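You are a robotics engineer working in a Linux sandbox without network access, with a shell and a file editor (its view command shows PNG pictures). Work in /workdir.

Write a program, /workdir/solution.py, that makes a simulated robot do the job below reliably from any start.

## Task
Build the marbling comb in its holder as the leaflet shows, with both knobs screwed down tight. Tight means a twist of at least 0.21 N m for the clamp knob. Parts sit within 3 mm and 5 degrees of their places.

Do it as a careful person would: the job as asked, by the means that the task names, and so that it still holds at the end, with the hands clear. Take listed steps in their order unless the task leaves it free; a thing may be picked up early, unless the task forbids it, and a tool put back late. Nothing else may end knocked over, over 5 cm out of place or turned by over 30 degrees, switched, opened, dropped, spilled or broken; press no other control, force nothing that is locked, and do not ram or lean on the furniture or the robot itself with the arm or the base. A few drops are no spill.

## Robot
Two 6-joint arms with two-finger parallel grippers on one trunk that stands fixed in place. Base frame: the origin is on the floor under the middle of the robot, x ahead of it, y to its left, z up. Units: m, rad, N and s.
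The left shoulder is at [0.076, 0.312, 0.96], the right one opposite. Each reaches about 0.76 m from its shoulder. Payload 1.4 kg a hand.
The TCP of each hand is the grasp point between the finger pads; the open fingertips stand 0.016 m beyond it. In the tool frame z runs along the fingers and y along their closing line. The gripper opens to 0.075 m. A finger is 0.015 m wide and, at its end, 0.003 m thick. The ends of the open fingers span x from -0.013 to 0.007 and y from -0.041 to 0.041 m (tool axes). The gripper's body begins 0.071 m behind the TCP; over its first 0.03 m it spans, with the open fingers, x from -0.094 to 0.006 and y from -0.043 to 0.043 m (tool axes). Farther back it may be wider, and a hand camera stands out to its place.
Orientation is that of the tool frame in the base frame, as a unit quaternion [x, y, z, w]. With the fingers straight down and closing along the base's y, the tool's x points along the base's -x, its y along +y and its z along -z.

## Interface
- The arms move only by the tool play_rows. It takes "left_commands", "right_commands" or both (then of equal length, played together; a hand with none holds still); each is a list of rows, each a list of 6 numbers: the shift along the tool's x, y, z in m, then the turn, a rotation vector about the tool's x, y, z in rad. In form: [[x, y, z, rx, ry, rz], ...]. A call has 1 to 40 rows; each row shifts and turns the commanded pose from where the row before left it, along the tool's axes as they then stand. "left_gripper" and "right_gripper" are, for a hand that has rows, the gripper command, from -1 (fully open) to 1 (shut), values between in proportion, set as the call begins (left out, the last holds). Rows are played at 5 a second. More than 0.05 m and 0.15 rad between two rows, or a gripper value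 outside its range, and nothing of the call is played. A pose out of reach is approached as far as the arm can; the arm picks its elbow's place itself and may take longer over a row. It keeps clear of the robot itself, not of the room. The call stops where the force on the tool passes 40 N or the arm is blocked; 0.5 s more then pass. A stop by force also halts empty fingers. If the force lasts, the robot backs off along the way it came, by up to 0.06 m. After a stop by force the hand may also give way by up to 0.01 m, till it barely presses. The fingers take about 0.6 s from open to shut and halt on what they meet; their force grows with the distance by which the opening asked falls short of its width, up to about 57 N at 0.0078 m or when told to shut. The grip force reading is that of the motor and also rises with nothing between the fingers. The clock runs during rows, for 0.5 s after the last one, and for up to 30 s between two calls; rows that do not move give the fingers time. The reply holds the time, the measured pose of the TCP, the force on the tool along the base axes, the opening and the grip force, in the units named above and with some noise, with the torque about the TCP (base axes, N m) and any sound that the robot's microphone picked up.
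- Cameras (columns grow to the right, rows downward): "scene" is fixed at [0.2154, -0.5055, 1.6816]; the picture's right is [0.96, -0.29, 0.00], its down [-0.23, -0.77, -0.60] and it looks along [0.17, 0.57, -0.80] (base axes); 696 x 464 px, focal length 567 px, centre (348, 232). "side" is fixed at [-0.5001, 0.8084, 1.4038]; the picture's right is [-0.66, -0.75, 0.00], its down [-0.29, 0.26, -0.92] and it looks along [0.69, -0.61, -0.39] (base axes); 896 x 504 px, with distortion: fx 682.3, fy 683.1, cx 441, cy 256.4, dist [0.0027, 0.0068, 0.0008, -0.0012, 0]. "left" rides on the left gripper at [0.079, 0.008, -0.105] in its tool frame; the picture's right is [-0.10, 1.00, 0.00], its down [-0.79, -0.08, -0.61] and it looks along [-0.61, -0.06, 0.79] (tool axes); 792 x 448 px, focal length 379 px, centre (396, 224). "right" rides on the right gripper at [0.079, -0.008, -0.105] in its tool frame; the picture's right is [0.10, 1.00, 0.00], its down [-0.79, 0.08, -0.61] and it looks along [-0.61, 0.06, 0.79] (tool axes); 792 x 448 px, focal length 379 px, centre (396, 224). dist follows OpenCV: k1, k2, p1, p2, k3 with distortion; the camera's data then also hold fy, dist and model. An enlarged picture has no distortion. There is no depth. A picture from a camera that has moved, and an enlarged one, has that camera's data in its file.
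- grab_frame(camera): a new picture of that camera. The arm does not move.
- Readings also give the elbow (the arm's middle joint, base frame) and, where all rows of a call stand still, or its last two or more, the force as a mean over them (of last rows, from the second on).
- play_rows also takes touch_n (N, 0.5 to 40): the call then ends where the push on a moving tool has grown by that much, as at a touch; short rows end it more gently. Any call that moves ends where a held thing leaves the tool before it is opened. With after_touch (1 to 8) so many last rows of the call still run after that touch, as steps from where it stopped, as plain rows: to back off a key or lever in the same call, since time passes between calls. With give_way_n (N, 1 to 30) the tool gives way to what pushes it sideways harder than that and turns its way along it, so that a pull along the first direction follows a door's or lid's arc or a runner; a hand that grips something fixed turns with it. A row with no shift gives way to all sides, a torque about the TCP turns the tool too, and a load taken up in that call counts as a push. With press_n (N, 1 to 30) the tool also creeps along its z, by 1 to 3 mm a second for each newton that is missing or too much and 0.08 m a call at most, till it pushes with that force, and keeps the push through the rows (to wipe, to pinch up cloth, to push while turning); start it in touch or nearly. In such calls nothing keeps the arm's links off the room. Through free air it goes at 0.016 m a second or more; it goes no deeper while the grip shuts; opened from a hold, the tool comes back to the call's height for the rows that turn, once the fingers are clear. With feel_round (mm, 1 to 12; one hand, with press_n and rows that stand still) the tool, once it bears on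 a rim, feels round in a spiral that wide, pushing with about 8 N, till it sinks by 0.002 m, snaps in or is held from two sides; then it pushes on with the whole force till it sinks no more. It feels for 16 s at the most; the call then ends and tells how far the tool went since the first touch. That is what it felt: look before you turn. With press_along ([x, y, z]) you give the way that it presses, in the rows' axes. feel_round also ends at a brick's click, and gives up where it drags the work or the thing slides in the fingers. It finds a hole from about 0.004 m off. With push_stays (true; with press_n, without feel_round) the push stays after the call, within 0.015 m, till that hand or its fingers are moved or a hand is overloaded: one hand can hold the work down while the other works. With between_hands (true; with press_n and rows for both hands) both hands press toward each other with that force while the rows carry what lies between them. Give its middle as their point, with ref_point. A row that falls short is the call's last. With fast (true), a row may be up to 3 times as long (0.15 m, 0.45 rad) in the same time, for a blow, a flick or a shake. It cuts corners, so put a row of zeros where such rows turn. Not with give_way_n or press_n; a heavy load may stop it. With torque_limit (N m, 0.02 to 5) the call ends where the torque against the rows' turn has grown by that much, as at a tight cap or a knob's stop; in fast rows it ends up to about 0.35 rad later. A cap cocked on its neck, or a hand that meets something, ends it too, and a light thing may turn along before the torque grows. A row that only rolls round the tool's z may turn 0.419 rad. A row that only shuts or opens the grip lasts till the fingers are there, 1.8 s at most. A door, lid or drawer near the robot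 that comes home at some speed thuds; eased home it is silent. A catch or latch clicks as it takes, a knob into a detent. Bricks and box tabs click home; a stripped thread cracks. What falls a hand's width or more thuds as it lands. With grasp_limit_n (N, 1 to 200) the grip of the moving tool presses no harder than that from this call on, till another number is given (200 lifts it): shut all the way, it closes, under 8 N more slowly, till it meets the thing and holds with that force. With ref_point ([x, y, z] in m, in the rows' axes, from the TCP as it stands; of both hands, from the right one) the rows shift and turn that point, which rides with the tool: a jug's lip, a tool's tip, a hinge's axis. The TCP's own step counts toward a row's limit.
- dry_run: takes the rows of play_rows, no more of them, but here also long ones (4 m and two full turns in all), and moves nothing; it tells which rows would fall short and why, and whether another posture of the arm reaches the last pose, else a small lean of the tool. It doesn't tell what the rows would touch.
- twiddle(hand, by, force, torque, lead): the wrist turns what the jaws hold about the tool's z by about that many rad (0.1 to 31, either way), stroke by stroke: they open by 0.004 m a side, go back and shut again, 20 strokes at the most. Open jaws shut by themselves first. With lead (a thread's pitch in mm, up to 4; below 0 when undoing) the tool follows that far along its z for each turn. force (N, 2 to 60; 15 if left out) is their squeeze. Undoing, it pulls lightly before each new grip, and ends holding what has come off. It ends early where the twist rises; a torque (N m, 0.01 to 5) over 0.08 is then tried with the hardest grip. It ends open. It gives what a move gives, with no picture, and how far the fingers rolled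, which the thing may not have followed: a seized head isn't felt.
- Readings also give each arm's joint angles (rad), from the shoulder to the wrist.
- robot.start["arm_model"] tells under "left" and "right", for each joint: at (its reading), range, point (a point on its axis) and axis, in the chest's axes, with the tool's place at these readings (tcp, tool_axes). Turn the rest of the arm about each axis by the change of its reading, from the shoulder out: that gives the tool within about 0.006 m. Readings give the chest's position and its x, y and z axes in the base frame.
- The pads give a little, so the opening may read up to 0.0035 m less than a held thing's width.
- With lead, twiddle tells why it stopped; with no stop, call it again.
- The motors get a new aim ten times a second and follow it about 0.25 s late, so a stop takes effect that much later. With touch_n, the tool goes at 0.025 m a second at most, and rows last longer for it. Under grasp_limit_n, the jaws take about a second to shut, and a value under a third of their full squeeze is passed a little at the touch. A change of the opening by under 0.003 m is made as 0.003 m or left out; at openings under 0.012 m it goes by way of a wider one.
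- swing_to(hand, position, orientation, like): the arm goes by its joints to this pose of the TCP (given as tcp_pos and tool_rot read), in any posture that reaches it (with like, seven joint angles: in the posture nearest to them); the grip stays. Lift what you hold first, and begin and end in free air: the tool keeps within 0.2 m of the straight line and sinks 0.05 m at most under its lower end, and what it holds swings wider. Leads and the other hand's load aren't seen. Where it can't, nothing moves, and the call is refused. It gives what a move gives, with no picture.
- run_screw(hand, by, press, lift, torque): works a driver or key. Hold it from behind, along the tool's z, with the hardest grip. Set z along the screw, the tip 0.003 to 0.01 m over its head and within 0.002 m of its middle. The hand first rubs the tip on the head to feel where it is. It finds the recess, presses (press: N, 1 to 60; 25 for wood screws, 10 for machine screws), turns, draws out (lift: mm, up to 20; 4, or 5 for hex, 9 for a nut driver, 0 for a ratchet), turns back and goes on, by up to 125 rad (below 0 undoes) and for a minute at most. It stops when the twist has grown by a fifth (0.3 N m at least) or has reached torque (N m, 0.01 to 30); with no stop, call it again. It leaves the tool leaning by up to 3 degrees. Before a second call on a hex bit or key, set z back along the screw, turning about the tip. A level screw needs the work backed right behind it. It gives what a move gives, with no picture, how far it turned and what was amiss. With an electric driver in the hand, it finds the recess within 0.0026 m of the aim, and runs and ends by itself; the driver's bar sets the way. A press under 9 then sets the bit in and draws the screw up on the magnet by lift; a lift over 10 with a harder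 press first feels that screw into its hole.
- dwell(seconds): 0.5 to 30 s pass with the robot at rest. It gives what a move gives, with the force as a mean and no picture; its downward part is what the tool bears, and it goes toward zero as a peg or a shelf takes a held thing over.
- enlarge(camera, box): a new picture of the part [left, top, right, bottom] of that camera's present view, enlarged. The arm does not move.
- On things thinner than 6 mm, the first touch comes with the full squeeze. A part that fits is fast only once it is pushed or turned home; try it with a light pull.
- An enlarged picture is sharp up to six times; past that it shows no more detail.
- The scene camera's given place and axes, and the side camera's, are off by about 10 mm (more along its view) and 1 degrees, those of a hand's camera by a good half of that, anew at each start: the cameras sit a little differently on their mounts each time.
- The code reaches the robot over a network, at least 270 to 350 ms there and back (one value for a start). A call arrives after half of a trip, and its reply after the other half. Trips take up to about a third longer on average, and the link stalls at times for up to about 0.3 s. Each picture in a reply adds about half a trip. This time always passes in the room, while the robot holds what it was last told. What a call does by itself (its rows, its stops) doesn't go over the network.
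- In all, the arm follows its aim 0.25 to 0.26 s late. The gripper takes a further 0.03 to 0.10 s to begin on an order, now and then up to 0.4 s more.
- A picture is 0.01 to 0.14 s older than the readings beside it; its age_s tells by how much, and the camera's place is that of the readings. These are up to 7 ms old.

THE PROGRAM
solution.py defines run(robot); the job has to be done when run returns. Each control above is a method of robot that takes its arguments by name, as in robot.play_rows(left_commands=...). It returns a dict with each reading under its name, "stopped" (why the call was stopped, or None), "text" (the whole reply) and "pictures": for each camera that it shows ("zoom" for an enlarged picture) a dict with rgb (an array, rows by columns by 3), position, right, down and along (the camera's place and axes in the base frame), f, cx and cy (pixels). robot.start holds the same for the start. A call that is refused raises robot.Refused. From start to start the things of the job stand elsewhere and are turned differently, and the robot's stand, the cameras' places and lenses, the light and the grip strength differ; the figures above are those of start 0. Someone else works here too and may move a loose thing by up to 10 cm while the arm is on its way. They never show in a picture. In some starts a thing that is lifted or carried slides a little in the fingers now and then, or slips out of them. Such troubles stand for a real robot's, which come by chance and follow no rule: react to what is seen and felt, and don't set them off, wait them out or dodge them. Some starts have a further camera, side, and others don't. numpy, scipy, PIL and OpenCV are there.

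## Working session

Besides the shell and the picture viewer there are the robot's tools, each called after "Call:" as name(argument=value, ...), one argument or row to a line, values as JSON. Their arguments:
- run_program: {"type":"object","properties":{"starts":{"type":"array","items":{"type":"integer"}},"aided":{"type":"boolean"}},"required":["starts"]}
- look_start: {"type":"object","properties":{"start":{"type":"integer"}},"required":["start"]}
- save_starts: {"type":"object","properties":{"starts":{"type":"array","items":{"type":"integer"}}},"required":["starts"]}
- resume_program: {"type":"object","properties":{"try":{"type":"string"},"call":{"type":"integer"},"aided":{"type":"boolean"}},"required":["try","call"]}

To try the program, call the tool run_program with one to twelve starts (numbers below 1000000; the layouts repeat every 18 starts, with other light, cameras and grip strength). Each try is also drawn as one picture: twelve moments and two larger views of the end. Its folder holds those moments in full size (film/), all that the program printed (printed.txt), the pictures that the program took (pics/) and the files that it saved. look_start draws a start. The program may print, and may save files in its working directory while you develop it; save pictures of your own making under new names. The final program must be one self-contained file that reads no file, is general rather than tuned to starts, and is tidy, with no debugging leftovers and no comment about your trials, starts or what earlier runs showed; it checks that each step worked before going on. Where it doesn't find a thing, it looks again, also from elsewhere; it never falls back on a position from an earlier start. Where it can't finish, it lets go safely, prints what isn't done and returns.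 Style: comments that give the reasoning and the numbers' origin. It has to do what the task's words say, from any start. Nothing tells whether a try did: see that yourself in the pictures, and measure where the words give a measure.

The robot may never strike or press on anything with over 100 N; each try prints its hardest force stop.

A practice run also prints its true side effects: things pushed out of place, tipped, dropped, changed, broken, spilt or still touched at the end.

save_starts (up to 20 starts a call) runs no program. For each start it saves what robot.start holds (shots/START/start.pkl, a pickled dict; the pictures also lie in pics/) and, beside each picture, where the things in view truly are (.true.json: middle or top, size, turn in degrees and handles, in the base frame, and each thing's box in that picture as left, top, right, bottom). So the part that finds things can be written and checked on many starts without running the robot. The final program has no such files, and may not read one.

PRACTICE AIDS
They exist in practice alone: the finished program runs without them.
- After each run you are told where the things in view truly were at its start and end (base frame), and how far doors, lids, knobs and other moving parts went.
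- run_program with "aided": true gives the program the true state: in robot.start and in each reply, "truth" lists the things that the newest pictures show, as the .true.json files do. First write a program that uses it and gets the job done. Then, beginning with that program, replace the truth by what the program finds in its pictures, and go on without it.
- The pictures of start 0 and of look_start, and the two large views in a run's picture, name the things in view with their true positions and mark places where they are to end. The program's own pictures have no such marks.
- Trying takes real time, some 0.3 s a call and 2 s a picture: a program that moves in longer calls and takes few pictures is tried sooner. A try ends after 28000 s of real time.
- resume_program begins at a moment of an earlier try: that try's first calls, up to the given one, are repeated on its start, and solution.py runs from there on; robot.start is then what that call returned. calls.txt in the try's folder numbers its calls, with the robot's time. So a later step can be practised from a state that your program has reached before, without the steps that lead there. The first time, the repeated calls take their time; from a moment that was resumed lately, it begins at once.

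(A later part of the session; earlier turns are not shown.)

```bash
cd /workdir && cat src/50_handling.py
```

```text
# ---------------------------------------------------------------- taking and setting down
# A grip is a part's pose in the tool frame. The camera rides under a hand that reaches out, so few
# grips suit both the place where a part lies and the one where it belongs: the planner tries them all,
# and has the part set down and taken anew if none does.

Grips = collections.namedtuple("Grips", "poses width firm fit")  # firm, fit: worth for carrying and for fitting, 0 to 1
Plan = collections.namedtuple("Plan", "score arm grip width tool stop")  # stop: the tool's pose for setting down, if need be


def pinches(width, depths, steepest):
    """Grips across a round part, its origin at given depths along the fingers, at all tilts from its axis."""
    tilt, depth = grid(np.r_[np.arange(-177.5, 25, 7.5), np.arange(25, 75, 2.5), np.arange(75, 180, 7.5)], depths).T
    poses = Pose(np.outer(depth * MM, UP), np.swapaxes(hand_turn(0, tilt * DEG), -1, -2))
    firm = 1 - 0.03 * (depth - depths[0])
    fit = np.where((tilt >= steepest) & (tilt < 75), firm - 0.6 * ((tilt - 45) * DEG) ** 2, 0)  # at 45 degrees the camera sees most
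    return Grips(poses, np.full(len(tilt), width * MM), firm, fit)


def edge_grips(width, offsets, heights):
    """Grips from above across a strip, at places along it, with the fingers' leading corner at given heights."""
    along, heading, tilt, z = grid(offsets, (-90, 90), np.arange(-10, 41, 10), heights).T
    R, corner = hand_turn(heading * DEG, tilt * DEG), np.outer(np.clip(tilt / 20, -1, 1), [6, 0, 0]) + 15.3 * UP
    poses = Pose((np.c_[0 * z, along, z] - (R @ corner[..., None])[..., 0]) * MM, R).inv
    firm = 1 - 0.3 * (along / offsets[-1]) ** 2 - 0.3 * (tilt * DEG) ** 2 - 0.04 * (z - heights[0])
    return Grips(poses, np.full(len(z), width * MM), firm, firm)


def face_grips(underside, top):
    """Grips on a strip from its near side, with a level hand and one finger above the other."""
    along, heading, roll = grid((-30, 0, 30), np.arange(-50, 51, 10), (-90, 90)).T
    R = hand_turn(heading * DEG, 90 * DEG) @ about(2, roll * DEG)
    poses = Pose((np.outer(along, [0, 1, 0]) + [-6, 0, (underside + top) / 2]) * MM, R).inv
    fit = 1 - 0.1 * (along / 30) ** 2 - 0.3 * (heading * DEG) ** 2
    return Grips(poses, np.full(len(fit), (top - underside) * MM), fit, fit)


GRIPS = {THICK: pinches(12, (7, 10.5, 14), 25), THIN: pinches(12, (7, 10.5, 14), 25), PEG: pinches(16, (7, 10, 12.5), 25),
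         KNOB: pinches(29.6, (7, 11), 25),
         CORK: edge_grips(44, np.arange(-140, 141, 20), (-8.5, -3.3)),  # the second is for a cork on the bare table
         CLAMP: edge_grips(17, np.arange(-60, 61, 20), (4, 10))}
FACE_GRIPS = {CORK: face_grips(-CORK_THICKNESS, 0), CLAMP: face_grips(-CLAMP_THICKNESS, HANDLE_HEIGHT)}
SQUEEZE = {THICK: 20, THIN: 20, PEG: 25, KNOB: 25, CORK: 25, CLAMP: 50}  # N
PLAY = 10 * MM  # the fingers open this much wider than a part
HEADINGS = np.arange(0, 360, 10) * DEG


def standing(thing):
    return thing.pose.R[2, 2] > 0.9


def stances(thing):
    """Poses that the closing fingers make a part take, with their closing line level, and how little each turns it."""
    p, axis = thing.pose.p, thing.pose.R[:, 2]
    if thing.shape in (CORK, CLAMP):  # within 5 degrees, the pads right it
        return thing.pose @ Pose(R=about(1, np.array([0, -4]) * DEG)), np.array([1, 0.8])
    if standing(thing) and thing.shape is not KNOB:
        return level(p, HEADINGS), np.ones(len(HEADINGS))
    if standing(thing):
        flat, skew = grid(np.arange(8) * np.pi / 4, np.array([-12, 0, 12]) * DEG).T
        return level(p, thing.pose.yaw + flat + skew), 1 - 3 * skew ** 2
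    spin, skew = grid((0, np.pi), np.arange(-24, 25, 8) * DEG).T
    return Pose(p, about(2, bearing(axis) + skew) @ about(1, np.arccos(axis[2])) @ about(2, spin)), 1 - 2.5 * skew ** 2


def in_own_axes(pose, spread):
    """A spread (three shifts in mm, three turns in degrees) along a pose's own axes."""
    return np.kron(np.eye(2), pose.R) * np.maximum(spread, 0.01) * np.repeat([MM, DEG], 3)


class Handler(Bench):
    """Takes parts up and sets them down."""

    def find(self, shape):
        for thing in self.loose:
            if thing.shape is shape:
                return thing
        raise Trouble(f"no {shape.name} is in sight")

    # ------------------------------------------------------------ planning; scores run from 0 (impossible) to 1

    def reach(self, arm, poses, lift):
        """How well an arm reaches tool poses, and `lift` above them."""
        leeway = np.minimum(arm.leeway(poses), arm.leeway(poses + lift * UP))
        return np.clip(leeway / 0.25, 0, 1) * (1 - 0.08 * arm.joints(poses)[..., 4] ** 2)

    def room(self, arm, poses, openings, lift, without=()):
        """How much room a hand has to come down to tool poses from `lift` above."""
        score = np.ones(len(poses.p))
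        for height in sorted({0, lift / 3, lift}):
            good = score > 0
            if good.any():
                gaps = self.clearance(arm, poses[good] + height * UP, openings[good], without)
                score[good] = np.clip((gaps - MM) / (3.5 * MM), 0, score[good])
        return score

    def rate(self, arm, grips, poses, worth, openings, lift, without=()):
        """For each grip on a part that may be at any of the poses: the best score, times `worth`, and its tool pose."""
        tools = poses[None] @ grips.inv[:, None]
        bound, rows = self.reach(arm, tools, lift) * worth, np.arange(len(grips.p))
        score, choice = np.zeros(len(rows)), np.zeros(len(rows), int)
        for column in np.argsort(-bound).T:  # room is slow to reckon, so only where it can matter
            due = np.flatnonzero(bound[rows, column] > score + 0.02)
            if len(due):
                found = bound[due, column[due]] * self.room(arm, tools[due, column[due]], openings[due], lift, without)
                better = due[found > score[due]]
                score[better], choice[better] = found[found > score[due]], column[better]
        return score, tools[rows, choice]

    def stops(self, thing):
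        """Where a part can be set down to be taken anew: for each place, the poses that are alike to the fingers."""
        # The table reaches 0.288 m in front of the pin bar and 0.52 m to each side of its middle.
        spots = self.holder.pose @ grid(np.arange(-0.24, 0.01, 0.015), np.arange(-0.45, 0.46, 0.015), [0.008 - BAR_HEIGHT])
        others, chosen = self.things([thing]), []
        free = np.min([other.distance(spots) for other in others], 0).clip(0, 0.055)
        free -= 0.03 * np.min([norm(spots - arm.base) for arm in self.arms.values()], 0)
        while len(chosen) < 14 and free.max() > 0.008:
            chosen.append(spots[free.argmax()] * [1, 1, 0] + self.table * UP)
            free[norm(spots - spots[free.argmax()]) < 0.07] = 0
        if thing.shape is KNOB:  # raised on an empty block, it can be taken by a flatter hand
            chosen += [block.pose @ (-40 * MM * np.sign(block.pose.R[0, 1]) * np.eye(3)[1]) for block in self.loose if block.shape is BLOCK]
        rests = [poses[worth == 1] for poses, worth in (stances(thing.at(rest)) for rest in LYING[thing.shape])]
        poses = Pose([rest.p + at for at in chosen for rest in rests], [rest.R for _ in chosen for rest in rests])
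        points = poses[:, 0] @ thing.shape.skin[::10] + 0.011 * UP
        return poses[np.min([other.distance(points).min(-1) for other in others], 0) > 0.01]

    def fitting(self, thing, goals, lift):
        """For each arm and grip: how well it brings a part to one of the goal poses."""
        grips = GRIPS[thing.shape]
        return np.array([self.rate(arm, grips.poses, goals, grips.fit[:, None], grips.width + PLAY - 2 * MM, lift, [thing])[0]
                         for arm in self.arms.values()])

    def plan(self, thing, onward):
        """How to take a part so that, with as few stops as can be, it ends in an arm and grip that `onward` scores well."""
        grips, arms, stops = GRIPS[thing.shape], list(self.arms.values()), 3 * (thing.shape in LYING)
        openings, (poses, worth) = grips.width + PLAY, stances(thing)
        best, via, table = None, None, None
        for count in range(stops + 1):
            takes = [self.rate(arm, grips.poses, poses, worth * value[:, None], openings, 0.04, [thing]) for arm, value in zip(arms, onward)]
            scores = np.array([score for score, _ in takes])
            a, g = np.unravel_index(scores.argmax(), scores.shape)
            if scores[a, g] > (1.25 * best.score if best else 0):
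                best = Plan(scores[a, g], arms[a], grips.poses[g], grips.width[g], takes[a][1][g], via and via[a][g])
            if count == stops or best and best.score > 0.4:
                return best
            if table is None:  # how well each arm, with each grip, sets the part down at each stop or takes it there
                places = self.stops(thing)
                tools = places[None] @ grips.poses.inv[:, None, None]
                table = np.array([self.reach(arm, tools, 0.04) for arm in arms])
                table[table < 0.3] = 0
                for arm, score in zip(arms, table):
                    due = np.nonzero(score)
                    score[due] *= self.room(arm, tools[due], openings[due[0]], 0, [thing])
            there = (table * onward[..., None, None]).max((0, 1, 3)) * (1 - 0.2 * norm(places.p[:, 0] - thing.pose.p))
            both = (np.sqrt(table) * there[:, None]).reshape(onward.shape + (-1,))
            onward = both.max(-1) * grips.firm
            via = [tools[(np.arange(len(choice)),) + np.unravel_index(choice, table.shape[2:])] for choice in both.argmax(-1)]

    # ------------------------------------------------------------ doing

    def inspect(self, arm, thing, near=None, opening=0.0):
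        """Finds a part anew in a picture from close by."""
        shape, pose, others = thing.shape, thing.pose, self.things([thing])
        strip = shape in (CORK, CLAMP)
        points = pose @ (shape.skin[::len(shape.skin) // 30] if strip else shape.patches[0][1])
        self.go(arm, self.viewpoint(arm, points, opening, near, [thing]), opening, hold=2)
        view = arm.look(pose.p - 0.01 * pose.R[:, 2], 0.42 if strip else 0.13)
        if strip:  # on the rack, on the table, or propped on something
            heights = self.table + THICKNESS[shape] + np.array([RACK_HEIGHT * MM, 0])
            guesses = [level(np.r_[pose.p[:2], z], pose.yaw) for z in sorted(heights, key=lambda z: abs(z - pose.p[2]))] + [pose]
            spread = [3, 4, 0.7, 0.4, 1.5, 0.7]
        elif shape is KNOB:
            guesses, spread = [pose @ level((0, 0, 0), a * DEG) for a in (0, 22.5)], [2, 2, 0.7, 0.3, 0.3, 6]
        elif standing(thing):
            guesses, spread = [pose], [2, 2, 0.7, 1.5, 1.5, 0]
        else:  # from afar the head is found more surely than the way that the shaft points
            guesses, spread = [pose.turned(a * DEG * UP, pose.p) for a in (0, 45, -45, 90, -90, 135, -135, 180)], [0.7, 2, 2, 9, 1, 0]
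        best = None
        for guess in guesses:
            fit = locate([view], thing.at(guess), in_own_axes(guess, spread), others, tries=5)
            best = max(best or fit, fit, key=lambda fit: fit.score)
            if best.share > 0.88 and shape is not KNOB:
                break
        colour = colour_match(view, best.pose, shape.patches[:1], unseen=0.6)
        note("inspect", shape.name, round(best.share, 2), best.count, round(colour, 2), (best.pose.minus(pose) / UNITS).round(1), "z", round((best.pose.p[2] - self.table) / MM, 1))  # DEV
        keep(view, thing.at(best.pose))  # DEV
        if best.share < 0.6 or colour < 0.25:
            raise Trouble(f"a {shape.name} is not where it was")
        thing.pose = best.pose

    def descend(self, arm, pose, opening=None, without=()):
        """Comes down to a tool pose from above and settles the fingertips there."""
        self.go(arm, pose + 0.025 * UP, opening, without, hold=1)
        arm.line(arm.aim_for(pose + 2 * MM * UP), pace=0.3, hold=2)
        arm.settle(pose, 0.01 * UP, (0.9 * MM, 0.9 * MM), 5)
        if norm(arm.pose.p - pose.p) > 4 * MM:
            raise Trouble(f"something is in the way of the {arm.side} hand")

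    def take(self, thing, plan):
        arm = plan.arm
        self.descend(arm, plan.tool, plan.width + PLAY)
        arm.play([], 0.0, hold=3, grasp_limit_n=SQUEEZE[thing.shape])
        note("took", thing.shape.name, round(plan.width / MM, 1), round(arm.opening / MM, 1))  # DEV
        if abs(arm.opening - plan.width + 1.2 * MM) > 3 * MM:
            raise Trouble(f"the fingers missed a {thing.shape.name}")
        self.loose.remove(thing)
        arm.load, arm.width = thing.at(plan.grip), arm.opening
        arm.shift(0.04 * UP, pace=0.3)
        arm.check_load()

    def let_go(self, arm, rise=0.03):
        """Opens the fingers and draws them away. Returns the part, where the hand left it."""
        thing = arm.held()
        arm.play([], arm.width + PLAY, hold=3)
        arm.load = None
        arm.shift(rise * UP, pace=0.4, hold=1)
        return thing

    def set_down(self, arm, tool):
        rest = tool @ arm.load.pose
        self.descend(arm, tool + 0.5 * MM * UP)
        arm.check_load()
        self.loose.append(self.let_go(arm).at(rest))
        return self.loose[-1]

    def fetch(self, thing, onward):
        """Gets a part into a hand, in a way that `onward` scores well. Returns the arm."""
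        for _ in range(5):
            plan = self.plan(thing, onward)
            nearest = min(self.arms.values(), key=lambda arm: norm(thing.pose.p - arm.base))
            self.inspect(plan.arm, thing, plan.tool, plan.width + PLAY) if plan else self.inspect(nearest, thing)
            plan = self.plan(thing, onward)
            if plan is None:
                raise Trouble(f"a {thing.shape.name} is out of reach")
            note("PLAN", thing.shape.name, plan.arm.side, round(plan.score, 2), plan.grip.inv.p / MM, (turn_vector(plan.grip.R) / DEG).round(), plan.stop and plan.stop.p)  # DEV
            self.take(thing, plan)
            if plan.stop is None:
                return plan.arm
            thing = self.set_down(plan.arm, plan.stop)
        raise Trouble(f"a {thing.shape.name} does not stay as it is set down")

    def meeting(self, giver, holds, grip):
        """A pose in the air where a strip that one hand `holds` can be taken by the other with a grip."""
        taker = self.other(giver)
        x, y, z, yaw = RANDOM.uniform([0.3, -0.25, 0.9, -0.8], [0.55, 0.25, 1.03, 0.8], (6000, 4)).T
        places, back = level(np.c_[x, y, z], yaw), Pose(-0.05 * UP)
        leeway = np.min([arm.leeway(places @ own.inv @ step) for arm, own in ((giver, holds), (taker, grip)) for step in (Pose(), back)], 0)
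        best = np.argsort(0.1 * np.abs(yaw) + 0.3 * np.abs(y) - np.minimum(leeway, 0.25))[:100]
        best = best[leeway[best] > 0.05]
        for arm, own in ((giver, holds), (taker, grip)):
            best = best[self.clearance(arm, places[best] @ own.inv, 0.07) > 0.025]
        if not len(best):
            raise Trouble("the hands find no place to meet")
        note("meeting", places.p[best[0]], round(yaw[best[0]] / DEG), leeway[best[0]].round(2))  # DEV
        return places[best[0]]

    def hand_over(self, giver, grip, width):
        """Passes a strip to the other hand, which takes it with a grip. Returns that arm."""
        taker, strip, back = self.other(giver), giver.load, Pose(-0.05 * UP)
        self.go(giver, self.meeting(giver, strip.pose, grip) @ strip.pose.inv, pace=0.7, hold=2)
        giver.check_load()
        tool = giver.held().pose @ grip.inv
        self.at_work.add(taker)
        self.go(taker, tool @ back, width + 0.028, hold=1)
        taker.line(taker.aim_for(tool), pace=0.4, hold=2)
        taker.settle(tool, within=(1.5 * MM, 1.5 * MM), tries=2)
        taker.play([], 0.0, hold=3, grasp_limit_n=SQUEEZE[CLAMP])
        note("passed", round(width / MM, 1), round(taker.opening / MM, 1))  # DEV
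        if abs(taker.opening - width + 1.2 * MM) > 3 * MM:
            taker.line(taker.aim @ back, opening=width + 0.028, pace=0.3)
            raise Trouble(f"the {taker.side} hand missed the {strip.shape.name}")
        taker.load, taker.width, giver.load = strip.at(grip), taker.opening, None
        giver.play([], giver.width + 0.016, hold=3)
        giver.line(giver.aim @ back, pace=0.5)
        self.park(giver)
        return taker
```

```bash
cd /workdir && cat src/60_building.py && cat dev/e11.py && cat dev/sv.py build.py dev/ed.py dev/lg.sh dev/all.sh
```

```text
# ---------------------------------------------------------------- building the comb

RELEASE = 11 * MM  # a pin or peg is let go this far above its seat, where the fingers are well clear of the bar


def seat(hole, height=0.0):
    """Where the middle of a head is, in the bar's frame, when it is `height` short of resting on a hole."""
    return np.array(hole) * MM + (HEAD / 2 * MM + height) * UP


class Builder(Handler):
    """Fits the parts. The soft joints make each small move half a millimetre wrong, so all fits end by touch."""

    def best_tool(self, arm, goals, lift):
        """The best of the goal poses for the part in a hand."""
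        score, tools = self.rate(arm, arm.load.pose[None], goals, 1.0, np.array([arm.width + PLAY]), lift)
        if score[0] == 0:
            raise Trouble(f"a {arm.load.shape.name} sits badly in the fingers")
        return tools[0] @ arm.load.pose

    def sight_bar(self, views, bar, point, others):
        """The pin bar's pose as the views show it round a point, with the heads that sit in it."""
        heads = [Rod(t.shape.head / MM, (0, HEAD - 0.8), (self.holder.pose.inv @ t.pose.p)[:2] / MM, step=1.5)
                 for t in self.fitted if t.shape in (THICK, THIN, PEG)]
        strips = [t.at(bar @ self.holder.pose.inv @ t.pose) for t in self.fitted if t.shape in (CORK, CLAMP)]
        comb = Thing(Shape("comb", BAR.solids + heads), bar)
        fit = locate(views, comb, [1.2 * MM] * 3 + [0.2 * DEG] * 3, others + strips, point, tries=5)
        note("bar", round(fit.share, 2), fit.count, ((fit.pose @ (bar.inv @ point) - point) / MM).round(1), (fit.pose.minus(bar)[3:] / DEG).round(1))  # DEV
        for view in views:  # DEV
            keep(view, *others, Thing(BAR, fit.pose))  # DEV
        return fit.pose if fit.share > 0.65 else bar

    # ------------------------------------------------------------ pins and pegs

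    def sight_pin(self, arm, bar, spread):
        """Measures the held pin and the bar under it in one picture. Returns the bar's pose."""
        arm.check_load()
        tip = arm.load.shape.tip
        view = arm.look(arm.held().pose @ (0.6 * tip), 0.15)
        held = arm.held()
        fit = locate([view], held, spread * in_own_axes(held.pose, [1.3, 0.8, 1.3, 0.8, 2.5, 0]), [Thing(BAR, bar + -2.5 * MM * UP)], by_colour=False)
        note("in hand", round(fit.share, 2), fit.count, (turn_vector((held.pose.inv @ fit.pose).R) / DEG).round(1), "tip", ((held.pose.inv @ fit.pose @ tip - tip) / MM).round(1))  # DEV
        if fit.share < 0.78 and spread < 3:  # it may have slid in the fingers
            return self.sight_pin(arm, bar, 2 * spread)
        if fit.share < 0.7:
            keep(view, held.at(fit.pose))  # DEV
            raise Trouble(f"a {held.shape.name} is not in the hand as it should be")
        arm.load.pose, held.pose = arm.pose.inv @ fit.pose, fit.pose
        return self.sight_bar([view], bar, held.pose @ tip, [held])

    def insert(self, pin, hole):
        """Sets a pin or peg into a hole of the bar."""
        bar, length = self.holder.pose, norm(pin.shape.tip) - HEAD / 2 * MM
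        goals = level(bar @ seat(hole, RELEASE), HEADINGS)
        arm = self.fetch(pin, self.fitting(pin, goals, length - 5 * MM))
        pin, heading = arm.load, self.best_tool(arm, goals, length - 5 * MM).yaw

        def tool(height):  # with the tip that far over the hole
            return bar @ level(seat(hole, length + height), heading - bar.yaw) @ pin.pose.inv

        def tip():
            return bar.inv @ arm.held().pose @ pin.shape.tip - np.array(hole) * MM

        self.go(arm, tool(8 * MM), hold=2)
        for attempt in range(5):
            bar = self.sight_pin(arm, bar, 1)
            for _ in range(3):
                arm.settle(tool(2.5 * MM), pin.pose @ pin.shape.tip, (0.5 * MM, 1.5 * MM), 5)
                bar = self.sight_pin(arm, bar, 0.7)
                note("off", (tip() / MM).round(1))  # DEV
                if norm(tip()[:2]) < 0.7 * MM:
                    break
            arm.line(arm.aim_for(tool(-8 * MM)), pace=0.07, hold=1)
            note("in", (tip() / MM).round(1))  # DEV
            if -4.5 * MM < tip()[2] < -2.5 * MM:  # the point rubs on the rim
                arm.line(arm.aim + -4 * MM * UP, pace=0.07, hold=1)
            for _ in range(3):
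                if tip()[2] < -4.5 * MM:
                    break
                # The tip stands on the bar, which tells its range from the camera. Draw it across the hole.
                bar = self.sight_pin(arm, bar, 1)
                sight = bar.inv @ (arm.pose @ arm.mount.p) - np.array(hole) * MM - tip()
                miss = tip() - sight * np.clip(tip()[2] / sight[2], -0.02, 0.02)
                arm.line(arm.aim + bar.R @ (-(miss + 1.5 * MM * unit(miss)) * [1, 1, 0]), pace=0.02, hold=2)
                note("drawn", (miss / MM).round(1), (tip() / MM).round(1))  # DEV
            if tip()[2] < -4.5 * MM:
                break
            arm.line(arm.command(tool(7 * MM)), pace=0.2, hold=2)
        else:
            raise Trouble(f"a {pin.shape.name} does not enter its hole")
        arm.line(arm.aim_for(tool(RELEASE - length)), pace=0.15, hold=1)
        note("down", (tip() / MM).round(1))  # DEV
        self.let_go(arm, 0.025)
        placed = pin.at(bar @ Pose(seat(hole)))
        self.fitted.append(placed.at(self.holder.pose @ Pose(seat(hole))))
        view = arm.look(placed.pose.p, 0.1)
        fit = locate([view], placed, [0.7 * MM, 0.7 * MM, 3 * MM, 0.5 * DEG, 0.5 * DEG, 1e-4], self.things(self.fitted[-1:]), tries=3)
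        note("seated", round(fit.share, 2), fit.count, (fit.pose.minus(placed.pose) / UNITS).round(1))  # DEV
        keep(view, placed.at(fit.pose))  # DEV

    # ------------------------------------------------------------ strips

    def sight_strip(self, arm, bar, spread):
        """Measures the held strip and the bar under it with the other hand's camera. Returns the bar's pose."""
        arm.check_load()
        helper = self.other(arm)
        views = [helper.look(stud - 0.012 * UP, 0.17) for stud in bar @ STUD_TOPS]
        held, hand = arm.held(), Thing(HAND, arm.pose)
        fit = locate(views, held, spread * in_own_axes(held.pose, [1.5, 1.5, 0.7, 0.4, 0.7, 0.7]), [hand], by_colour=False, tries=6)
        note("in hand", round(fit.share, 2), fit.count, ((held.pose.inv @ fit.pose).minus(Pose()) / UNITS).round(1))  # DEV
        if fit.share > 0.6:
            arm.load.pose, held.pose = arm.pose.inv @ fit.pose, fit.pose
        return self.sight_bar(views, bar, bar.p, [held, hand])

    def fetch_strip(self, strip, goal):
        """Gets a strip into a hand that can bring it to the goal. Returns the arm.

        No arm reaches the holder with a hand that points down, as it must to take a strip off the rack.
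        So the other hand takes it over, by its faces and at least 65 mm further along.
        """
        edges, faces = GRIPS[strip.shape], FACE_GRIPS[strip.shape]
        scores = {arm: self.rate(self.other(arm), faces.poses, goal[None], faces.fit[:, None], faces.width + PLAY, 0.015, [strip])[0]
                  for arm in self.arms.values()}

        def pairs(giver, holds):
            apart = SIDE[giver.side] * (holds.inv.p[..., 1, None] - faces.poses.inv.p[:, 1])
            return scores[giver] * (apart > 65 * MM)

        giver = self.fetch(strip, np.array([pairs(arm, edges.poses).max(1) * edges.firm for arm in scores]))
        best = pairs(giver, giver.load.pose).argmax()
        note("face", faces.poses.inv.p[best] / MM, round(bearing(faces.poses.inv.R[best][:, 2]) / DEG), faces.poses.inv.R[best][2, 1].round(), scores[giver][best].round(2))  # DEV
        return self.hand_over(giver, faces.poses[best], faces.width[best])

    def lay(self, strip, rest):
        """Lays a strip over the studs, so that its top comes `rest` above the bar."""
        bar, thickness = self.holder.pose, THICKNESS[strip.shape]
        top = STUD_HEIGHT * MM + thickness
        arm = self.fetch_strip(strip, bar + (top - 7 * MM) * UP)
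        helper, strip = self.other(arm), arm.load

        def tool(height):  # with the underside that far over the studs
            return bar @ Pose((top + height) * UP) @ strip.pose.inv

        def holes():
            return bar.inv @ arm.held().pose @ (STUD_TOPS * [1, 1, 0] - thickness * UP) - STUD_TOPS

        self.go(arm, tool(10 * MM), pace=0.6, hold=2)
        self.at_work.add(helper)
        points = bar @ (STUD_TOPS[:, None] + np.array([(-4, 0, -15), (0, 0, 23), (-22, 40, 23), (22, -40, 23)]) * MM).reshape(-1, 3)
        self.go(helper, self.viewpoint(helper, points, 0.0), 0.0, hold=2)
        checkpoint(self, "over" + strip.shape.name[:4])  # DEV
        for attempt in range(6):
            bar = self.sight_strip(arm, bar, 1.5)
            for _ in range(3):
                arm.settle(tool(3 * MM), strip.pose.p, (0.5 * MM, 1.5 * MM), 4)
                bar = self.sight_strip(arm, bar, 0.7)
                note("off", (holes() / MM).round(1).tolist())  # DEV
                if norm(holes()[:, :2]).max() < 0.8 * MM:
                    break
            arm.line(arm.aim_for(tool(-7 * MM)), pace=0.07, hold=1)
            note("in", (holes() / MM).round(1).tolist(), arm.force)  # DEV
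            bar = self.sight_strip(arm, bar, 1)
            note("seen", (holes() / MM).round(1).tolist())  # DEV
            for _ in range(2):
                if holes()[:, 2].max() < -3.5 * MM:
                    break
                angles = np.arange(1, 40) * np.pi / 4
                arm.play([arm.aim + 3.5 * MM * np.sin(a / 10) * np.array([np.cos(a), np.sin(a), 0]) for a in angles], hold=1)
                bar = self.sight_strip(arm, bar, 1)
                note("scrubbed", (holes() / MM).round(1).tolist(), arm.force)  # DEV
            if holes()[:, 2].max() < -3.5 * MM:
                break
            arm.line(arm.command(tool(8 * MM)), pace=0.2, hold=2)
        else:
            raise Trouble(f"the {strip.shape.name} does not go over the studs")
        arm.play([], arm.width + PLAY, hold=4)
        arm.load = None
        arm.line(arm.aim @ Pose(-0.05 * UP), pace=0.3, hold=1)
        self.fitted.append(strip.at(self.holder.pose + rest * MM * UP))
        views = [helper.look(stud - 0.012 * UP, 0.17) for stud in bar @ STUD_TOPS]
        fit = locate(views, self.fitted[-1], [MM, MM, 3 * MM, 0.5 * DEG, 2 * DEG, 0.2 * DEG], by_colour=False, tries=3)
        note("laid", round(fit.share, 2), fit.count, (fit.pose.minus(self.fitted[-1].pose) / UNITS).round(1))  # DEV
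        for view in views:  # DEV
            keep(view, strip.at(fit.pose))  # DEV
        self.park(helper)
def knob_on(b,knob,k):
    bar=b.holder.pose; top=STUD_TOPS[k]
    goals=level(bar@(top+9*MM*UP),HEADINGS)
    onward=b.fitting(knob,goals,0.015); onward[k]=0   # arms are left, right; studs right, left
    arm=b.fetch(knob,onward); knob=arm.load; heading=b.best_tool(arm,goals,0.015).yaw
    def tool(h): return bar@level(top+(12*MM+h)*UP,heading-bar.yaw)@knob.pose.inv
    def tip(): return bar.inv@arm.held().pose@KNOB.tip-top
    b.go(arm,tool(8*MM),hold=2); checkpoint(b,f'overknob{k}')
    bar=b.sight_pin(arm,bar,1)
    for _ in range(3):
        arm.settle(tool(2.5*MM),knob.pose@KNOB.tip,(0.4*MM,1.5*MM),5); bar=b.sight_pin(arm,bar,0.7); note('off',(tip()/MM).round(1))
        if norm(tip()[:2])<0.6*MM: break
    arm.line(arm.aim_for(tool(-8*MM)),pace=0.07,hold=2); note('in',(tip()/MM).round(1),arm.force)
    bar=b.sight_pin(arm,bar,0.7); note('seen',(tip()/MM).round(1))
    angles=np.arange(1,40)*np.pi/4
    arm.play([arm.aim+3*MM*np.sin(a/10)*np.array([np.cos(a),np.sin(a),0]) for a in angles],hold=2); note('scrubbed',(tip()/MM).round(1),arm.force)
    bar=b.sight_pin(arm,bar,0.7); note('seen',(tip()/MM).round(1))
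    a0=arm.aim
    for d in ((4,0),(-4,0),(0,4),(0,-4),(0,0)):
        arm.line(a0+np.r_[d,0]*MM,pace=0.1,hold=2); note('wiggle',d,(tip()/MM).round(1),arm.force)
    checkpoint(b,f'onknob{k}')
    c=bar@top; hs=-np.arange(0,61,5)*DEG; T=arm.pose.turned(hs[:,None]*UP,c); ok=np.cumprod(arm.leeway(T)>0.05)>0
    ok[ok]=np.cumprod(b.clearance(arm,T[ok],0.04)>2*MM)>0
    if ok.sum()>1: arm.play([arm.aim_for(t) for t in T[ok]],hold=2)
    note('turned',ok.sum()*5-5,(tip()/MM).round(1),arm.force,arm.torque)
    knob=arm.held(); arm.play([],0.042,hold=3); arm.load=None
    def see():
        view=arm.look(knob.pose.p,0.15)
        fits=[locate([view],knob.at(level(bar@(top*[1,1,0])+(bar.inv@knob.pose.p)[2]*UP,knob.pose.yaw+a*DEG)),[MM,MM,2*MM,DEG,DEG,6*DEG],by_colour=False,tries=4) for a in (0,22.5)]
        fit=max(fits,key=lambda f:f.score); knob.pose=fit.pose; B=b.sight_bar([view],bar,c,[knob])
        note('knob',round(fit.share,2),((B.inv@knob.pose@KNOB.tip-top)/MM).round(1),round(wrap(knob.pose.yaw,np.pi/4)/DEG,1),(knob.pose.R[:2,2]/DEG).round(1))
    see()
    best=None
    for tilt in (45,55,65,75):
        grip=Pose(7*MM*UP,hand_turn(0,tilt*DEG).T); hs=np.arange(-90,91,5)*DEG+bearing(c-arm.base); T=level(c+3*MM*UP,hs)@grip.inv
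        ok=np.minimum(arm.leeway(T),arm.leeway(T+.012*UP))>.05
        if ok.any(): ok[ok]=b.clearance(arm,T[ok],.042)>2*MM
        for v,g in itertools.groupby(range(len(hs)),lambda i:ok[i]):
            g=list(g)
            if v and (best is None or len(g)>best[0]+2): best=len(g),tilt,grip,hs[g[0]],hs[g[-1]]
    n,tilt,grip,lo,hi=best; note('arc',tilt,round(lo/DEG),round(hi/DEG))
    first=hi-(hi-knob.pose.yaw)%(np.pi/4); span=min(2,int((first-lo)/(np.pi/4)))*np.pi/4
    def at(h,dz=0): return level(np.r_[c[:2],knob.pose.p[2]+3*MM+dz],h)@grip.inv
    arm.shift(0.03*UP,pace=0.4); b.descend(arm,at(first),0.042); checkpoint(b,f'stroke{k}')
    for i in range(12):
        hs=np.linspace(first,first-span,int(span/0.13)+2)
        arm.play([],0.0,hold=3,grasp_limit_n=10); note('grip',round(arm.opening/MM,1))
        arm.play([arm.command(at(h,-2*MM)) for h in hs],hold=2); e=arm.pose.minus(at(hs[-1]))/UNITS
        note('stroke',i,round(span/DEG),e.round(1),round(arm.opening/MM,1),arm.force,arm.torque)
        arm.play([arm.aim]*4+[arm.command(at(h)) for h in hs[::-1]],0.042,hold=2)
        if i%2: see()
def run(robot):
    _ONLINE[0]=True
    b=Builder(Counting(robot)); views=b.survey(); b.find_things(views); checkpoint(b,'survey')
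    try:
        for peg,hole in zip(sorted([t for t in b.loose if t.shape is PEG],key=lambda t:t.pose.p[1]),PEG_HOLES): b.insert(peg,hole)
        checkpoint(b,'pegs')
        b.lay(b.find(CORK),15); checkpoint(b,'cork')
        b.lay(b.find(CLAMP),26.5); checkpoint(b,'clamp')
        knob=min([t for t in b.loose if t.shape is KNOB],key=lambda t:min(norm(t.pose.p-a.base) for a in b.arms.values()))
        knob_on(b,knob,int(knob.pose.p[1]>0))
    except Trouble as t:
        print(t); note('TROUBLE',t)
from common import *
import sys,time
from sol import *
def mkview(rgb,pose,f=379.3,cx=396,cy=224,white=None):
    return View(dict(rgb=rgb,f=f,cx=cx,cy=cy,right=[1,0,0],down=[0,1,0],along=[0,0,1],position=[0,0,0]),pose,white)
def survey(s):
    d=pickle.load(open(glob.glob(f'/workdir/runs/00[89]_start{s}/survey.pkl')[0],'rb')); V=[]
    for r in d['views']:
        v=mkview(r['rgb'],Pose(r['p'],r['R'])); v.covered=np.unpackbits(r['covered']).reshape(448,792)>0; v.side=r['side']; V.append(v)
    return level(d['x'][:3],d['x'][3]),V
def top(V,z,x0=0.25,x1=0.85,y0=-0.55,y1=0.55,res=0.002):
    xs=np.arange(x1,x0,-res); ys=np.arange(y1,y0,-res); X=grid(xs,ys,[z]); C=[]; W=[]
    for v in V:
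        uv=v.project(X); ok=v.shows(uv); c=v.sample('rgb',uv)/v.white*190; d=X-v.pose.p
        C.append(c); W.append(ok*(np.abs(d[:,2])/norm(d))**8/norm(d)**2)
    C=np.array(C); W=np.array(W); W=(W/(W.max(0)+1e-12))**6
    return np.clip((C*W[...,None]).sum(0)/(W.sum(0)[:,None]+1e-9),0,255).astype(np.uint8).reshape(len(xs),len(ys),3)
def dots(v,things,scale=1,others=(),im=None):
    im=cv2.resize(np.clip((v.rgb/255.)**.75*255,0,255).astype(np.uint8),None,fx=scale,fy=scale,interpolation=cv2.INTER_CUBIC) if im is None else im
    for t in things:
        P,T=outline(v,t,others)
        for uv in v.project(t.pose@P): cv2.circle(im,tuple(int(round(x)) for x in ((uv+0.5)*scale-0.5)*8),5,(0,255,0),-1,cv2.LINE_AA,3)
    return im
def crop(v,things,X,w,size=(390,300)):
    k=size[0]/(v.f*w/norm(X-v.pose.p)); c=v.project(X); M=np.array([[k,0,size[0]/2-k*c[0]],[0,k,size[1]/2-k*c[1]]])
    im=cv2.warpAffine(np.clip((v.rgb/255.)**.7*255,0,255).astype(np.uint8),M,size,flags=cv2.INTER_CUBIC)
    for t in things:
        P,T=outline(v,t)
        for uv in v.project(t.pose@P): cv2.circle(im,tuple(int(round(x)) for x in (M@np.r_[uv,1])*8),6,(0,255,0),-1,cv2.LINE_AA,3)
    return im
def zooms(path):
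    d=pickle.load(open(path,'rb')); V=[]
    for r in d['views']:
        v=mkview(r['rgb'],Pose(r['p'],r['R']),r['f'],*(r['c']+.5),white=r['white']); h,w=r['rgb'].shape[:2]; v.covered=np.unpackbits(r['covered'])[:h*w].reshape(h,w)>0; v.side=r['side']; V.append(v)
    return level(d['x'][:3],d['x'][3]),V
def shapefit(views,make,x0,sig,pose,spread,reaches=(10,6,4,3,3),others=(),free=0.0006):
    """make(x)->solids ; joint fit of shape, pose and a small per-view image shift"""
    x=np.array(x0,float); n=len(x); sig=np.array(sig,float); spread=np.array(spread,float); y=np.zeros(6); sh=np.zeros((len(views),2))
    def P(y): return pose.turned(y[3:],pose.p)+y[:3]
    for reach in reaches:
        th=Thing(Shape('',make(x)),P(y)); rows=[]
        for k,v in enumerate(views):
            eye=th.pose.inv@v.pose.p; sl=max(1,v.f/379/2.5)
            def pts(x): return [np.concatenate(c) for c in zip(*[e for s in make(x) for e in s.edges(eye)])]
            p,t=pts(x); W=th.pose@p; seen=v.shows(v.project(W),3)&~th.hides(v.pose.p,W,-0.3*MM)
            for o in others: seen&=~o.hides(v.pose.p,W)
            if seen.sum()<10: continue
            c0=v.centre.copy(); v.centre=c0+sh[k]
            nrm,pl,st=find_edges(v,W[seen],t[seen]@th.pose.R.T,reach*sl); f0=(v.project(W[seen])*nrm).sum(1); J=np.zeros((seen.sum(),n+6+2*len(views)))
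            for i in range(n):
                for e in (1e-4,-1e-4):
                    q=pts(x+e*np.eye(n)[i])[0]
                    if len(q)==len(p): J[:,i]=((v.project(th.pose@q[seen])*nrm).sum(1)-f0)/e; break
            for i in range(6): J[:,n+i]=((v.project(P(y+1e-6*np.eye(6)[i])@p[seen])*nrm).sum(1)-f0)/1e-6
            J[:,n+6+2*k:n+8+2*k]=nrm; v.centre=c0
            rows.append((J/sl,(pl-f0[:,None])/sl,st))
        J,G,S=map(np.concatenate,zip(*rows)); d=np.zeros(J.shape[1])
        s=np.r_[sig,spread,np.repeat([free*v.f/norm(v.pose.p-pose.p) for v in views],2)]; cur=np.r_[x-x0,y,sh.ravel()]
        for it in range(1,8):
            w_=max(.8,reach*.6**it); g=G-(J@d)[:,None]; W=np.minimum(S/12,1)/(1+(g/w_)**2)**2; pk=np.arange(len(g)),W.argmax(1)
            A=J.T*W[pk]/w_**2; d+=np.linalg.solve(A@J+np.diag(s**-2.),A@g[pk]-(cur+d)/s**2)
        x+=d[:n]; y+=d[n:n+6]; sh+=d[n+6:].reshape(-1,2)
    print('share',round(np.mean((np.abs(g[pk])<1.2)&(S[pk]>0)),2),'x',x.round(2),'p',P(y).p,'rot',(turn_vector(P(y).R)/DEG).round(1))
    return Thing(Shape('',make(x)),P(y)),sh
def replay(run):
    """all hand views of a run, as recorded (pose by the calibration of that moment)"""
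    recs=pickle.load(open(run+'/views.pkl','rb')); fs=[f for f in sorted(glob.glob(run+'/pics/*.png'),key=lambda f:int(f.split('/')[-1].split('_')[0])) if not f.split('/')[-1].startswith('000') and 'scene' not in f and 'side' not in f]
    assert len(fs)>=len(recs),(len(fs),len(recs))
    class L:
        def __len__(s): return len(recs)
        def __getitem__(s,i):
            r=recs[i]; v=View(load_pic(fs[i]),Pose(r['p'],r['R']),r['white']); v.side,v.angles,v.opening=r['side'],r['angles'],r['opening']
            v.mount=Pose(*r['mount']) if 'mount' in r else nominal_mount(v.side)
            v.covered=finger_cover(v,v.mount,v.opening); return v
    return L()
class _R: start=load_start(0)
def bench(layout):
    """a Bench as after the survey of that layout, and its views"""
    path=sorted(glob.glob(f'/workdir/runs/01[1-3]_start{layout+18}/survey.pkl'))[-1]; H,V=zooms(path); d=pickle.load(open(path,'rb'))
    b=Bench(_R); b.calibration.holder=H
    for h,(o,p,R,w) in d['arms'].items(): a=b.arms[h]; a.offsets,a.mount,a.white=o,Pose(p,R),w
    b.x=d['x']; return b,V
LAYOUTS=[k for k in range(18) if glob.glob(f'/workdir/runs/01[1-3]_start{k+18}/survey.pkl')]
def work(layout):
    """a Work with the things found (cached), and the survey's views"""
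    b,V=bench(layout); b.__class__=globals().get('Builder',Handler); S={x.name:x for x in (THICK,THIN,PEG,KNOB,CORK,CLAMP,BLOCK,RACK,LEAFLET)}
    T=[Thing(S[n],Pose(p,R)) for n,p,R in pickle.load(open(f'/workdir/v/things{layout}.pkl','rb'))]
    b.loose,b.leaflet=T[:-1],T[-1]; return b,V
SHAPES={x.name:x for x in list(globals().values()) if isinstance(x,Shape)}
def sheet(run,picks=None,n=3,out='/workdir/v/k.png',scale=.8,over=True):
    """the kept views of a run with their fitted things drawn in"""
    if not run.startswith('/'): run=glob.glob(f'/workdir/runs/{run.replace("_","_start")}')[0]
    K=pickle.load(open(run+'/kept.pkl','rb')); L=replay(run); ims=[]
    K=K if picks is None else K[picks] if isinstance(picks,slice) else [k for k in K if k[0] in picks]
    for i,ts in K:
        v=L[i]; T=[Thing(SHAPES[a],Pose(p,R)) for a,p,R in ts if a in SHAPES]
        im=dots(v,T if over else [],scale*792/v.size[0])[::-1,::-1].copy(); cv2.putText(im,str(i),(5,20),0,.7,(255,0,255),2); ims.append(im)
    montage(ims,n,out); return [k[0] for k in K]
def kept(run,i):
    run=glob.glob(f'/workdir/runs/{run.replace("_","_start")}')[0]; K=pickle.load(open(run+'/kept.pkl','rb'))
    return replay(run)[i],[Thing(SHAPES[a],Pose(p,R)) for j,ts in K if j==i for a,p,R in ts]
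"""build.py [extra.py] -> solution.py and dev/sol.py ; build.py final -> stripped"""
import sys, glob
files=sorted(glob.glob('/workdir/src/[0-9]*.py'))
args=sys.argv[1:]
text=''.join(open(f).read() for f in files)
open('/workdir/dev/sol.py','w').write(text)
if args==['final']:
    text=''.join(l for l in text.splitlines(True) if not l.rstrip().endswith('# DEV'))
elif args==['lib']: sys.exit()
else:
    import base64,pickle
    for a in args:
        if a.endswith('.pkl'): text+=f'\nSTATE=_pickle.loads(__import__("base64").b64decode({base64.b64encode(open(a,"rb").read())!r}))\n'; print('resume at call',pickle.load(open(a,'rb'))['calls'])
        else: text+='\n'+open(a).read()
open('/workdir/solution.py','w').write(text)
def sub(f,a,b,n=1):
    f='/workdir/src/'+f; s=open(f).read(); assert s.count(a)>=1,(f,a); open(f,'w').write(s.replace(a,b) if n==0 else s.replace(a,b,n))
def between(f,a,b,new):
    f='/workdir/src/'+f; s=open(f).read(); i=s.index(a); j=s.index(b,i) if b else len(s); open(f,'w').write(s[:i]+new+s[j:])
#!/bin/bash
# lg.sh RUN START [from-pattern]: the telling lines of a log
sed -n "/${3:-CHECKPOINT survey}/,\$p" /workdir/runs/$1_start$2/log.txt | grep -v -E "^(play|settle|look|view|candidate|sight|mount)" | cut -c1-${W:-130} | tr -s ' '
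#!/bin/bash
cd /workdir/dev; (OMP_NUM_THREADS=1 python $1 0 1 2 3 4 5 6 7 8 > o1.txt 2>&1 &  OMP_NUM_THREADS=1 python $1 9 10 11 12 13 14 15 16 17 > o2.txt 2>&1; wait); cat o1.txt o2.txt
```

```bash
cd /workdir && cat dev/t29.py && cat dev/fake.py dev/t39.py dev/t38.py dev/t37.py && ls -la v | head -50
```

```text
from sv import *
ims=[]
for L in range(18):
    b,V=work(L); H=b.holder.pose
    k=520; im=np.full((330,600,3),235,np.uint8)
    def px(P): P=np.atleast_2d(P); return np.c_[300-P[:,1]*k, 330-(P[:,0]-0.2)*k].round().astype(np.int32)
    for s in (1,-1):
        for r,c in ((.46,(200,200,255)),(.58,(200,255,200)),(.66,(255,200,200))): cv2.circle(im,tuple(px([.06,.3*s,0])[0].tolist()),int(r*k),c,1)
    col={'thick pin':(220,0,0),'thin pin':(0,0,220),'guide peg':(230,180,0),'knob':(0,0,0),'cork strip':(220,150,80),'clamp bar':(140,90,40),'pin block':(190,160,120),'rack':(60,60,60),'holder':(110,70,40),'leaflet':(255,255,255)}
    T=[b.leaflet,b.holder]+sorted(b.loose,key=lambda t:-len(t.shape.skin))
    for t in T:
        if t.shape is RACK: continue
        for s in (t.shape.solids if t.shape is not LEAFLET else [t.shape]):
            P=s.skin() if t.shape is not LEAFLET else s.skin
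            if len(P): cv2.fillConvexPoly(im,cv2.convexHull(px(t.pose@P)),col[t.shape.name])
    cv2.putText(im,str(L),(5,25),0,.8,(255,0,255),2); cv2.rectangle(im,(0,0),(599,329),(0,0,0),1); ims.append(im)
montage(ims[:9],3,'/workdir/v/a.png'); montage(ims[9:],3,'/workdir/v/b.png')
"""a kinematic stand-in for the robot, to catch errors before a real try"""
from sv import *
class Fake:
    Refused=RuntimeError
    def __init__(s,start=0):
        s.start=load_start(start); s.r=dict(s.start); s.r['stopped']=None; s.T={h:Pose(s.r[h+'_tcp_pos'],Rotation.from_quat(s.r[h+'_tool_rot']).as_matrix()) for h in SIDE}; s.log=[]
    def play_rows(s,**k):
        for h in SIDE:
            for row in k.get(h+'_commands',()):
                assert norm(np.array(row[:3]))<=.05*(3 if k.get('fast') else 1) and norm(np.array(row[3:]))<=.15*(3 if k.get('fast') else 1),row
                s.T[h]=s.T[h]@Pose(row[:3],turn(row[3:])); s.r['clock']+=.2
            if h+'_gripper' in k: s.r[h+'_opening']=(1-k[h+'_gripper'])*.0375
            s.r[h+'_tcp_pos']=s.T[h].p; s.r[h+'_tool_rot']=Rotation.from_matrix(s.T[h].R.copy()).as_quat()
        s.r['clock']+=.85; return dict(s.r)
    def grab_frame(s,camera):
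        C=s.T[camera]@nominal_mount(camera); p=dict(s.start['pictures'][camera]); p.update(position=C.p,right=C.R[:,0],down=C.R[:,1],along=C.R[:,2]); s.log.append((camera,s.T[camera])); return dict(pictures={camera:p})
from sv import *
import sol
for L in map(int,sys.argv[1:]):
    b,V=work(L); known=list(b.loose); scan=b.scan(V); out=f'{L}'
    for shape,n in ((PEG,2),):
        rests=[rest + b.table * UP for rest in RESTS[shape]]; out+=' |'
        for i,(score,thing) in enumerate(itertools.islice(scan.search(shape,rests,0.015),n+2)):
            fit=track(V,thing,[3*MM,3*MM,1.5*MM,DEG,DEG,12*DEG],(3,2),[b.holder],thing.pose.p)
            if i>=n-2: out+=f' {score:.2f}/{fit.share:.2f}'+(' :' if i==n-1 else '')
    print(out,flush=True)
from sv import *
for L in map(int,sys.argv[1:]):
    b,V=work(L); H=b.holder.pose; out=f'{L} x{H.p[0]:.2f}'
    b.loose=[t for t in b.loose if t.shape not in (THICK,THIN,PEG,CORK,CLAMP,KNOB)]
    b.fitted+=[Thing(CLAMP,H+26.5*MM*UP)]
    for k,arm in enumerate((b.arms['right'],b.arms['left'])):
        out+=' |'; c=H@(STUD_TOPS[k]+0*MM*UP)
        for tilt in (30,40,50,60,70,80):
            grip=Pose(7*MM*UP,hand_turn(0,tilt*DEG).T); hs=np.arange(-150,151,5); T=level(c,hs*DEG+bearing(c-arm.base))@grip.inv
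            ok=np.minimum(arm.leeway(T),arm.leeway(T+.012*UP))>.05
            if ok.any(): ok[ok]=b.clearance(arm,T[ok],.04)>3*MM
            runs=[list(g) for v,g in itertools.groupby(range(len(hs)),lambda i:ok[i]) if v]; r=max(runs,key=len) if runs else None
            out+=f' {tilt}:'+(f'{hs[r[0]]}..{hs[r[-1]]}' if r else '-')
    print(out)
from sv import *
def par(g): T=g.inv; return f'y{T.p[1]/MM:.0f} z{T.p[2]/MM:.0f} h{bearing(T.R[:,2]-T.R[:,0]*.01)/DEG:.0f} t{np.arccos(-T.R[2,2])/DEG:.0f}'
for L in map(int,sys.argv[1:]):
    b,V=work(L); t0=time.time(); H=b.holder.pose; out=f'{L}'
    b.loose=[t for t in b.loose if t.shape not in (THICK,THIN,PEG)]
    for shape,holes in ((THICK,THICK_HOLES),(THIN,THIN_HOLES),(PEG,PEG_HOLES)): b.fitted+=[Thing(shape,H@Pose(seat(h))) for h in holes]
    def fetch(t,onward):
        global out
        p=b.plan(t,onward)
        if p is None: raise Trouble('none')
        out+=f' {p.arm.side[0]}{p.score:.2f} {par(p.grip)}'; p.arm.load=t.at(p.grip); return p.arm
    def hand_over(giver,grip,width):
        global out
        out+=' > '+par(grip); m=b.meeting(giver,giver.load.pose,grip); out+=f' lw{min(giver.leeway(m@giver.load.pose.inv),b.other(giver).leeway(m@grip.inv)):.2f}'; giver.load=None
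    b.fetch,b.hand_over=fetch,hand_over
    for shape,th in ((CORK,4),(CLAMP,11.5)):
        s=b.find(shape); s.pose=level(np.r_[s.pose.p[:2],b.table+(th+(0 if shape is CLAMP and L in (2,5,11) else 12))*MM],s.pose.yaw)
        out+=f' |{shape.name[:2]}'
        try: b.fetch_strip(s,H+(38.7-7+th)*MM*UP)
        except Trouble as e: out+=' '+str(e)
        b.loose.remove(s); b.fitted.append(s.at(H+(11+th+(4 if shape is CLAMP else 0))*MM*UP))
    print(out,f'{time.time()-t0:.0f}s',flush=True)
total 30120
drwxr-xr-x 2 agent agent    4096 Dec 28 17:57 .
drwxr-xr-x 9 agent agent    4096 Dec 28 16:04 ..
-rw-r--r-- 1 agent agent   45318 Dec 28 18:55 a.png
-rw-r--r-- 1 agent agent   45863 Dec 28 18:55 b.png
-rw-r--r-- 1 agent agent 2476909 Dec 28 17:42 found0.png
-rw-r--r-- 1 agent agent 2496391 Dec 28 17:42 found9.png
-rw-r--r-- 1 agent agent 2760008 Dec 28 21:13 k.png
-rw-r--r-- 1 agent agent 5199682 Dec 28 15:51 m0.png
-rw-r--r-- 1 agent agent 2800936 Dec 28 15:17 m1.png
-rw-r--r-- 1 agent agent 3925618 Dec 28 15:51 m14.png
-rw-r--r-- 1 agent agent 2659032 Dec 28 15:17 m2.png
-rw-r--r-- 1 agent agent 4330009 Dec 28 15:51 m4.png
-rw-r--r-- 1 agent agent 3994253 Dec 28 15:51 m9.png
-rw-r--r-- 1 agent agent    3929 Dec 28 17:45 things0.pkl
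-rw-r--r-- 1 agent agent    3929 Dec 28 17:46 things1.pkl
-rw-r--r-- 1 agent agent    3929 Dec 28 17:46 things10.pkl
-rw-r--r-- 1 agent agent    3929 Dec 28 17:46 things11.pkl
-rw-r--r-- 1 agent agent    3929 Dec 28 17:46 things12.pkl
-rw-r--r-- 1 agent agent    3929 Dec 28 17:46 things13.pkl
-rw-r--r-- 1 agent agent    3929 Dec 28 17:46 things14.pkl
-rw-r--r-- 1 agent agent    3929 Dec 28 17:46 things15.pkl
-rw-r--r-- 1 agent agent    3929 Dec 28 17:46 things16.pkl
-rw-r--r-- 1 agent agent    3929 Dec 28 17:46 things17.pkl
-rw-r--r-- 1 agent agent    3929 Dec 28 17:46 things2.pkl
-rw-r--r-- 1 agent agent    3929 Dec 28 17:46 things3.pkl
-rw-r--r-- 1 agent agent    3929 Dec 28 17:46 things4.pkl
-rw-r--r-- 1 agent agent    3929 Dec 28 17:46 things5.pkl
-rw-r--r-- 1 agent agent    3929 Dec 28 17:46 things6.pkl
-rw-r--r-- 1 agent agent    3929 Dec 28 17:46 things7.pkl
-rw-r--r-- 1 agent agent    3929 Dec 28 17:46 things8.pkl
-rw-r--r-- 1 agent agent    3929 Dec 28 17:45 things9.pkl
```

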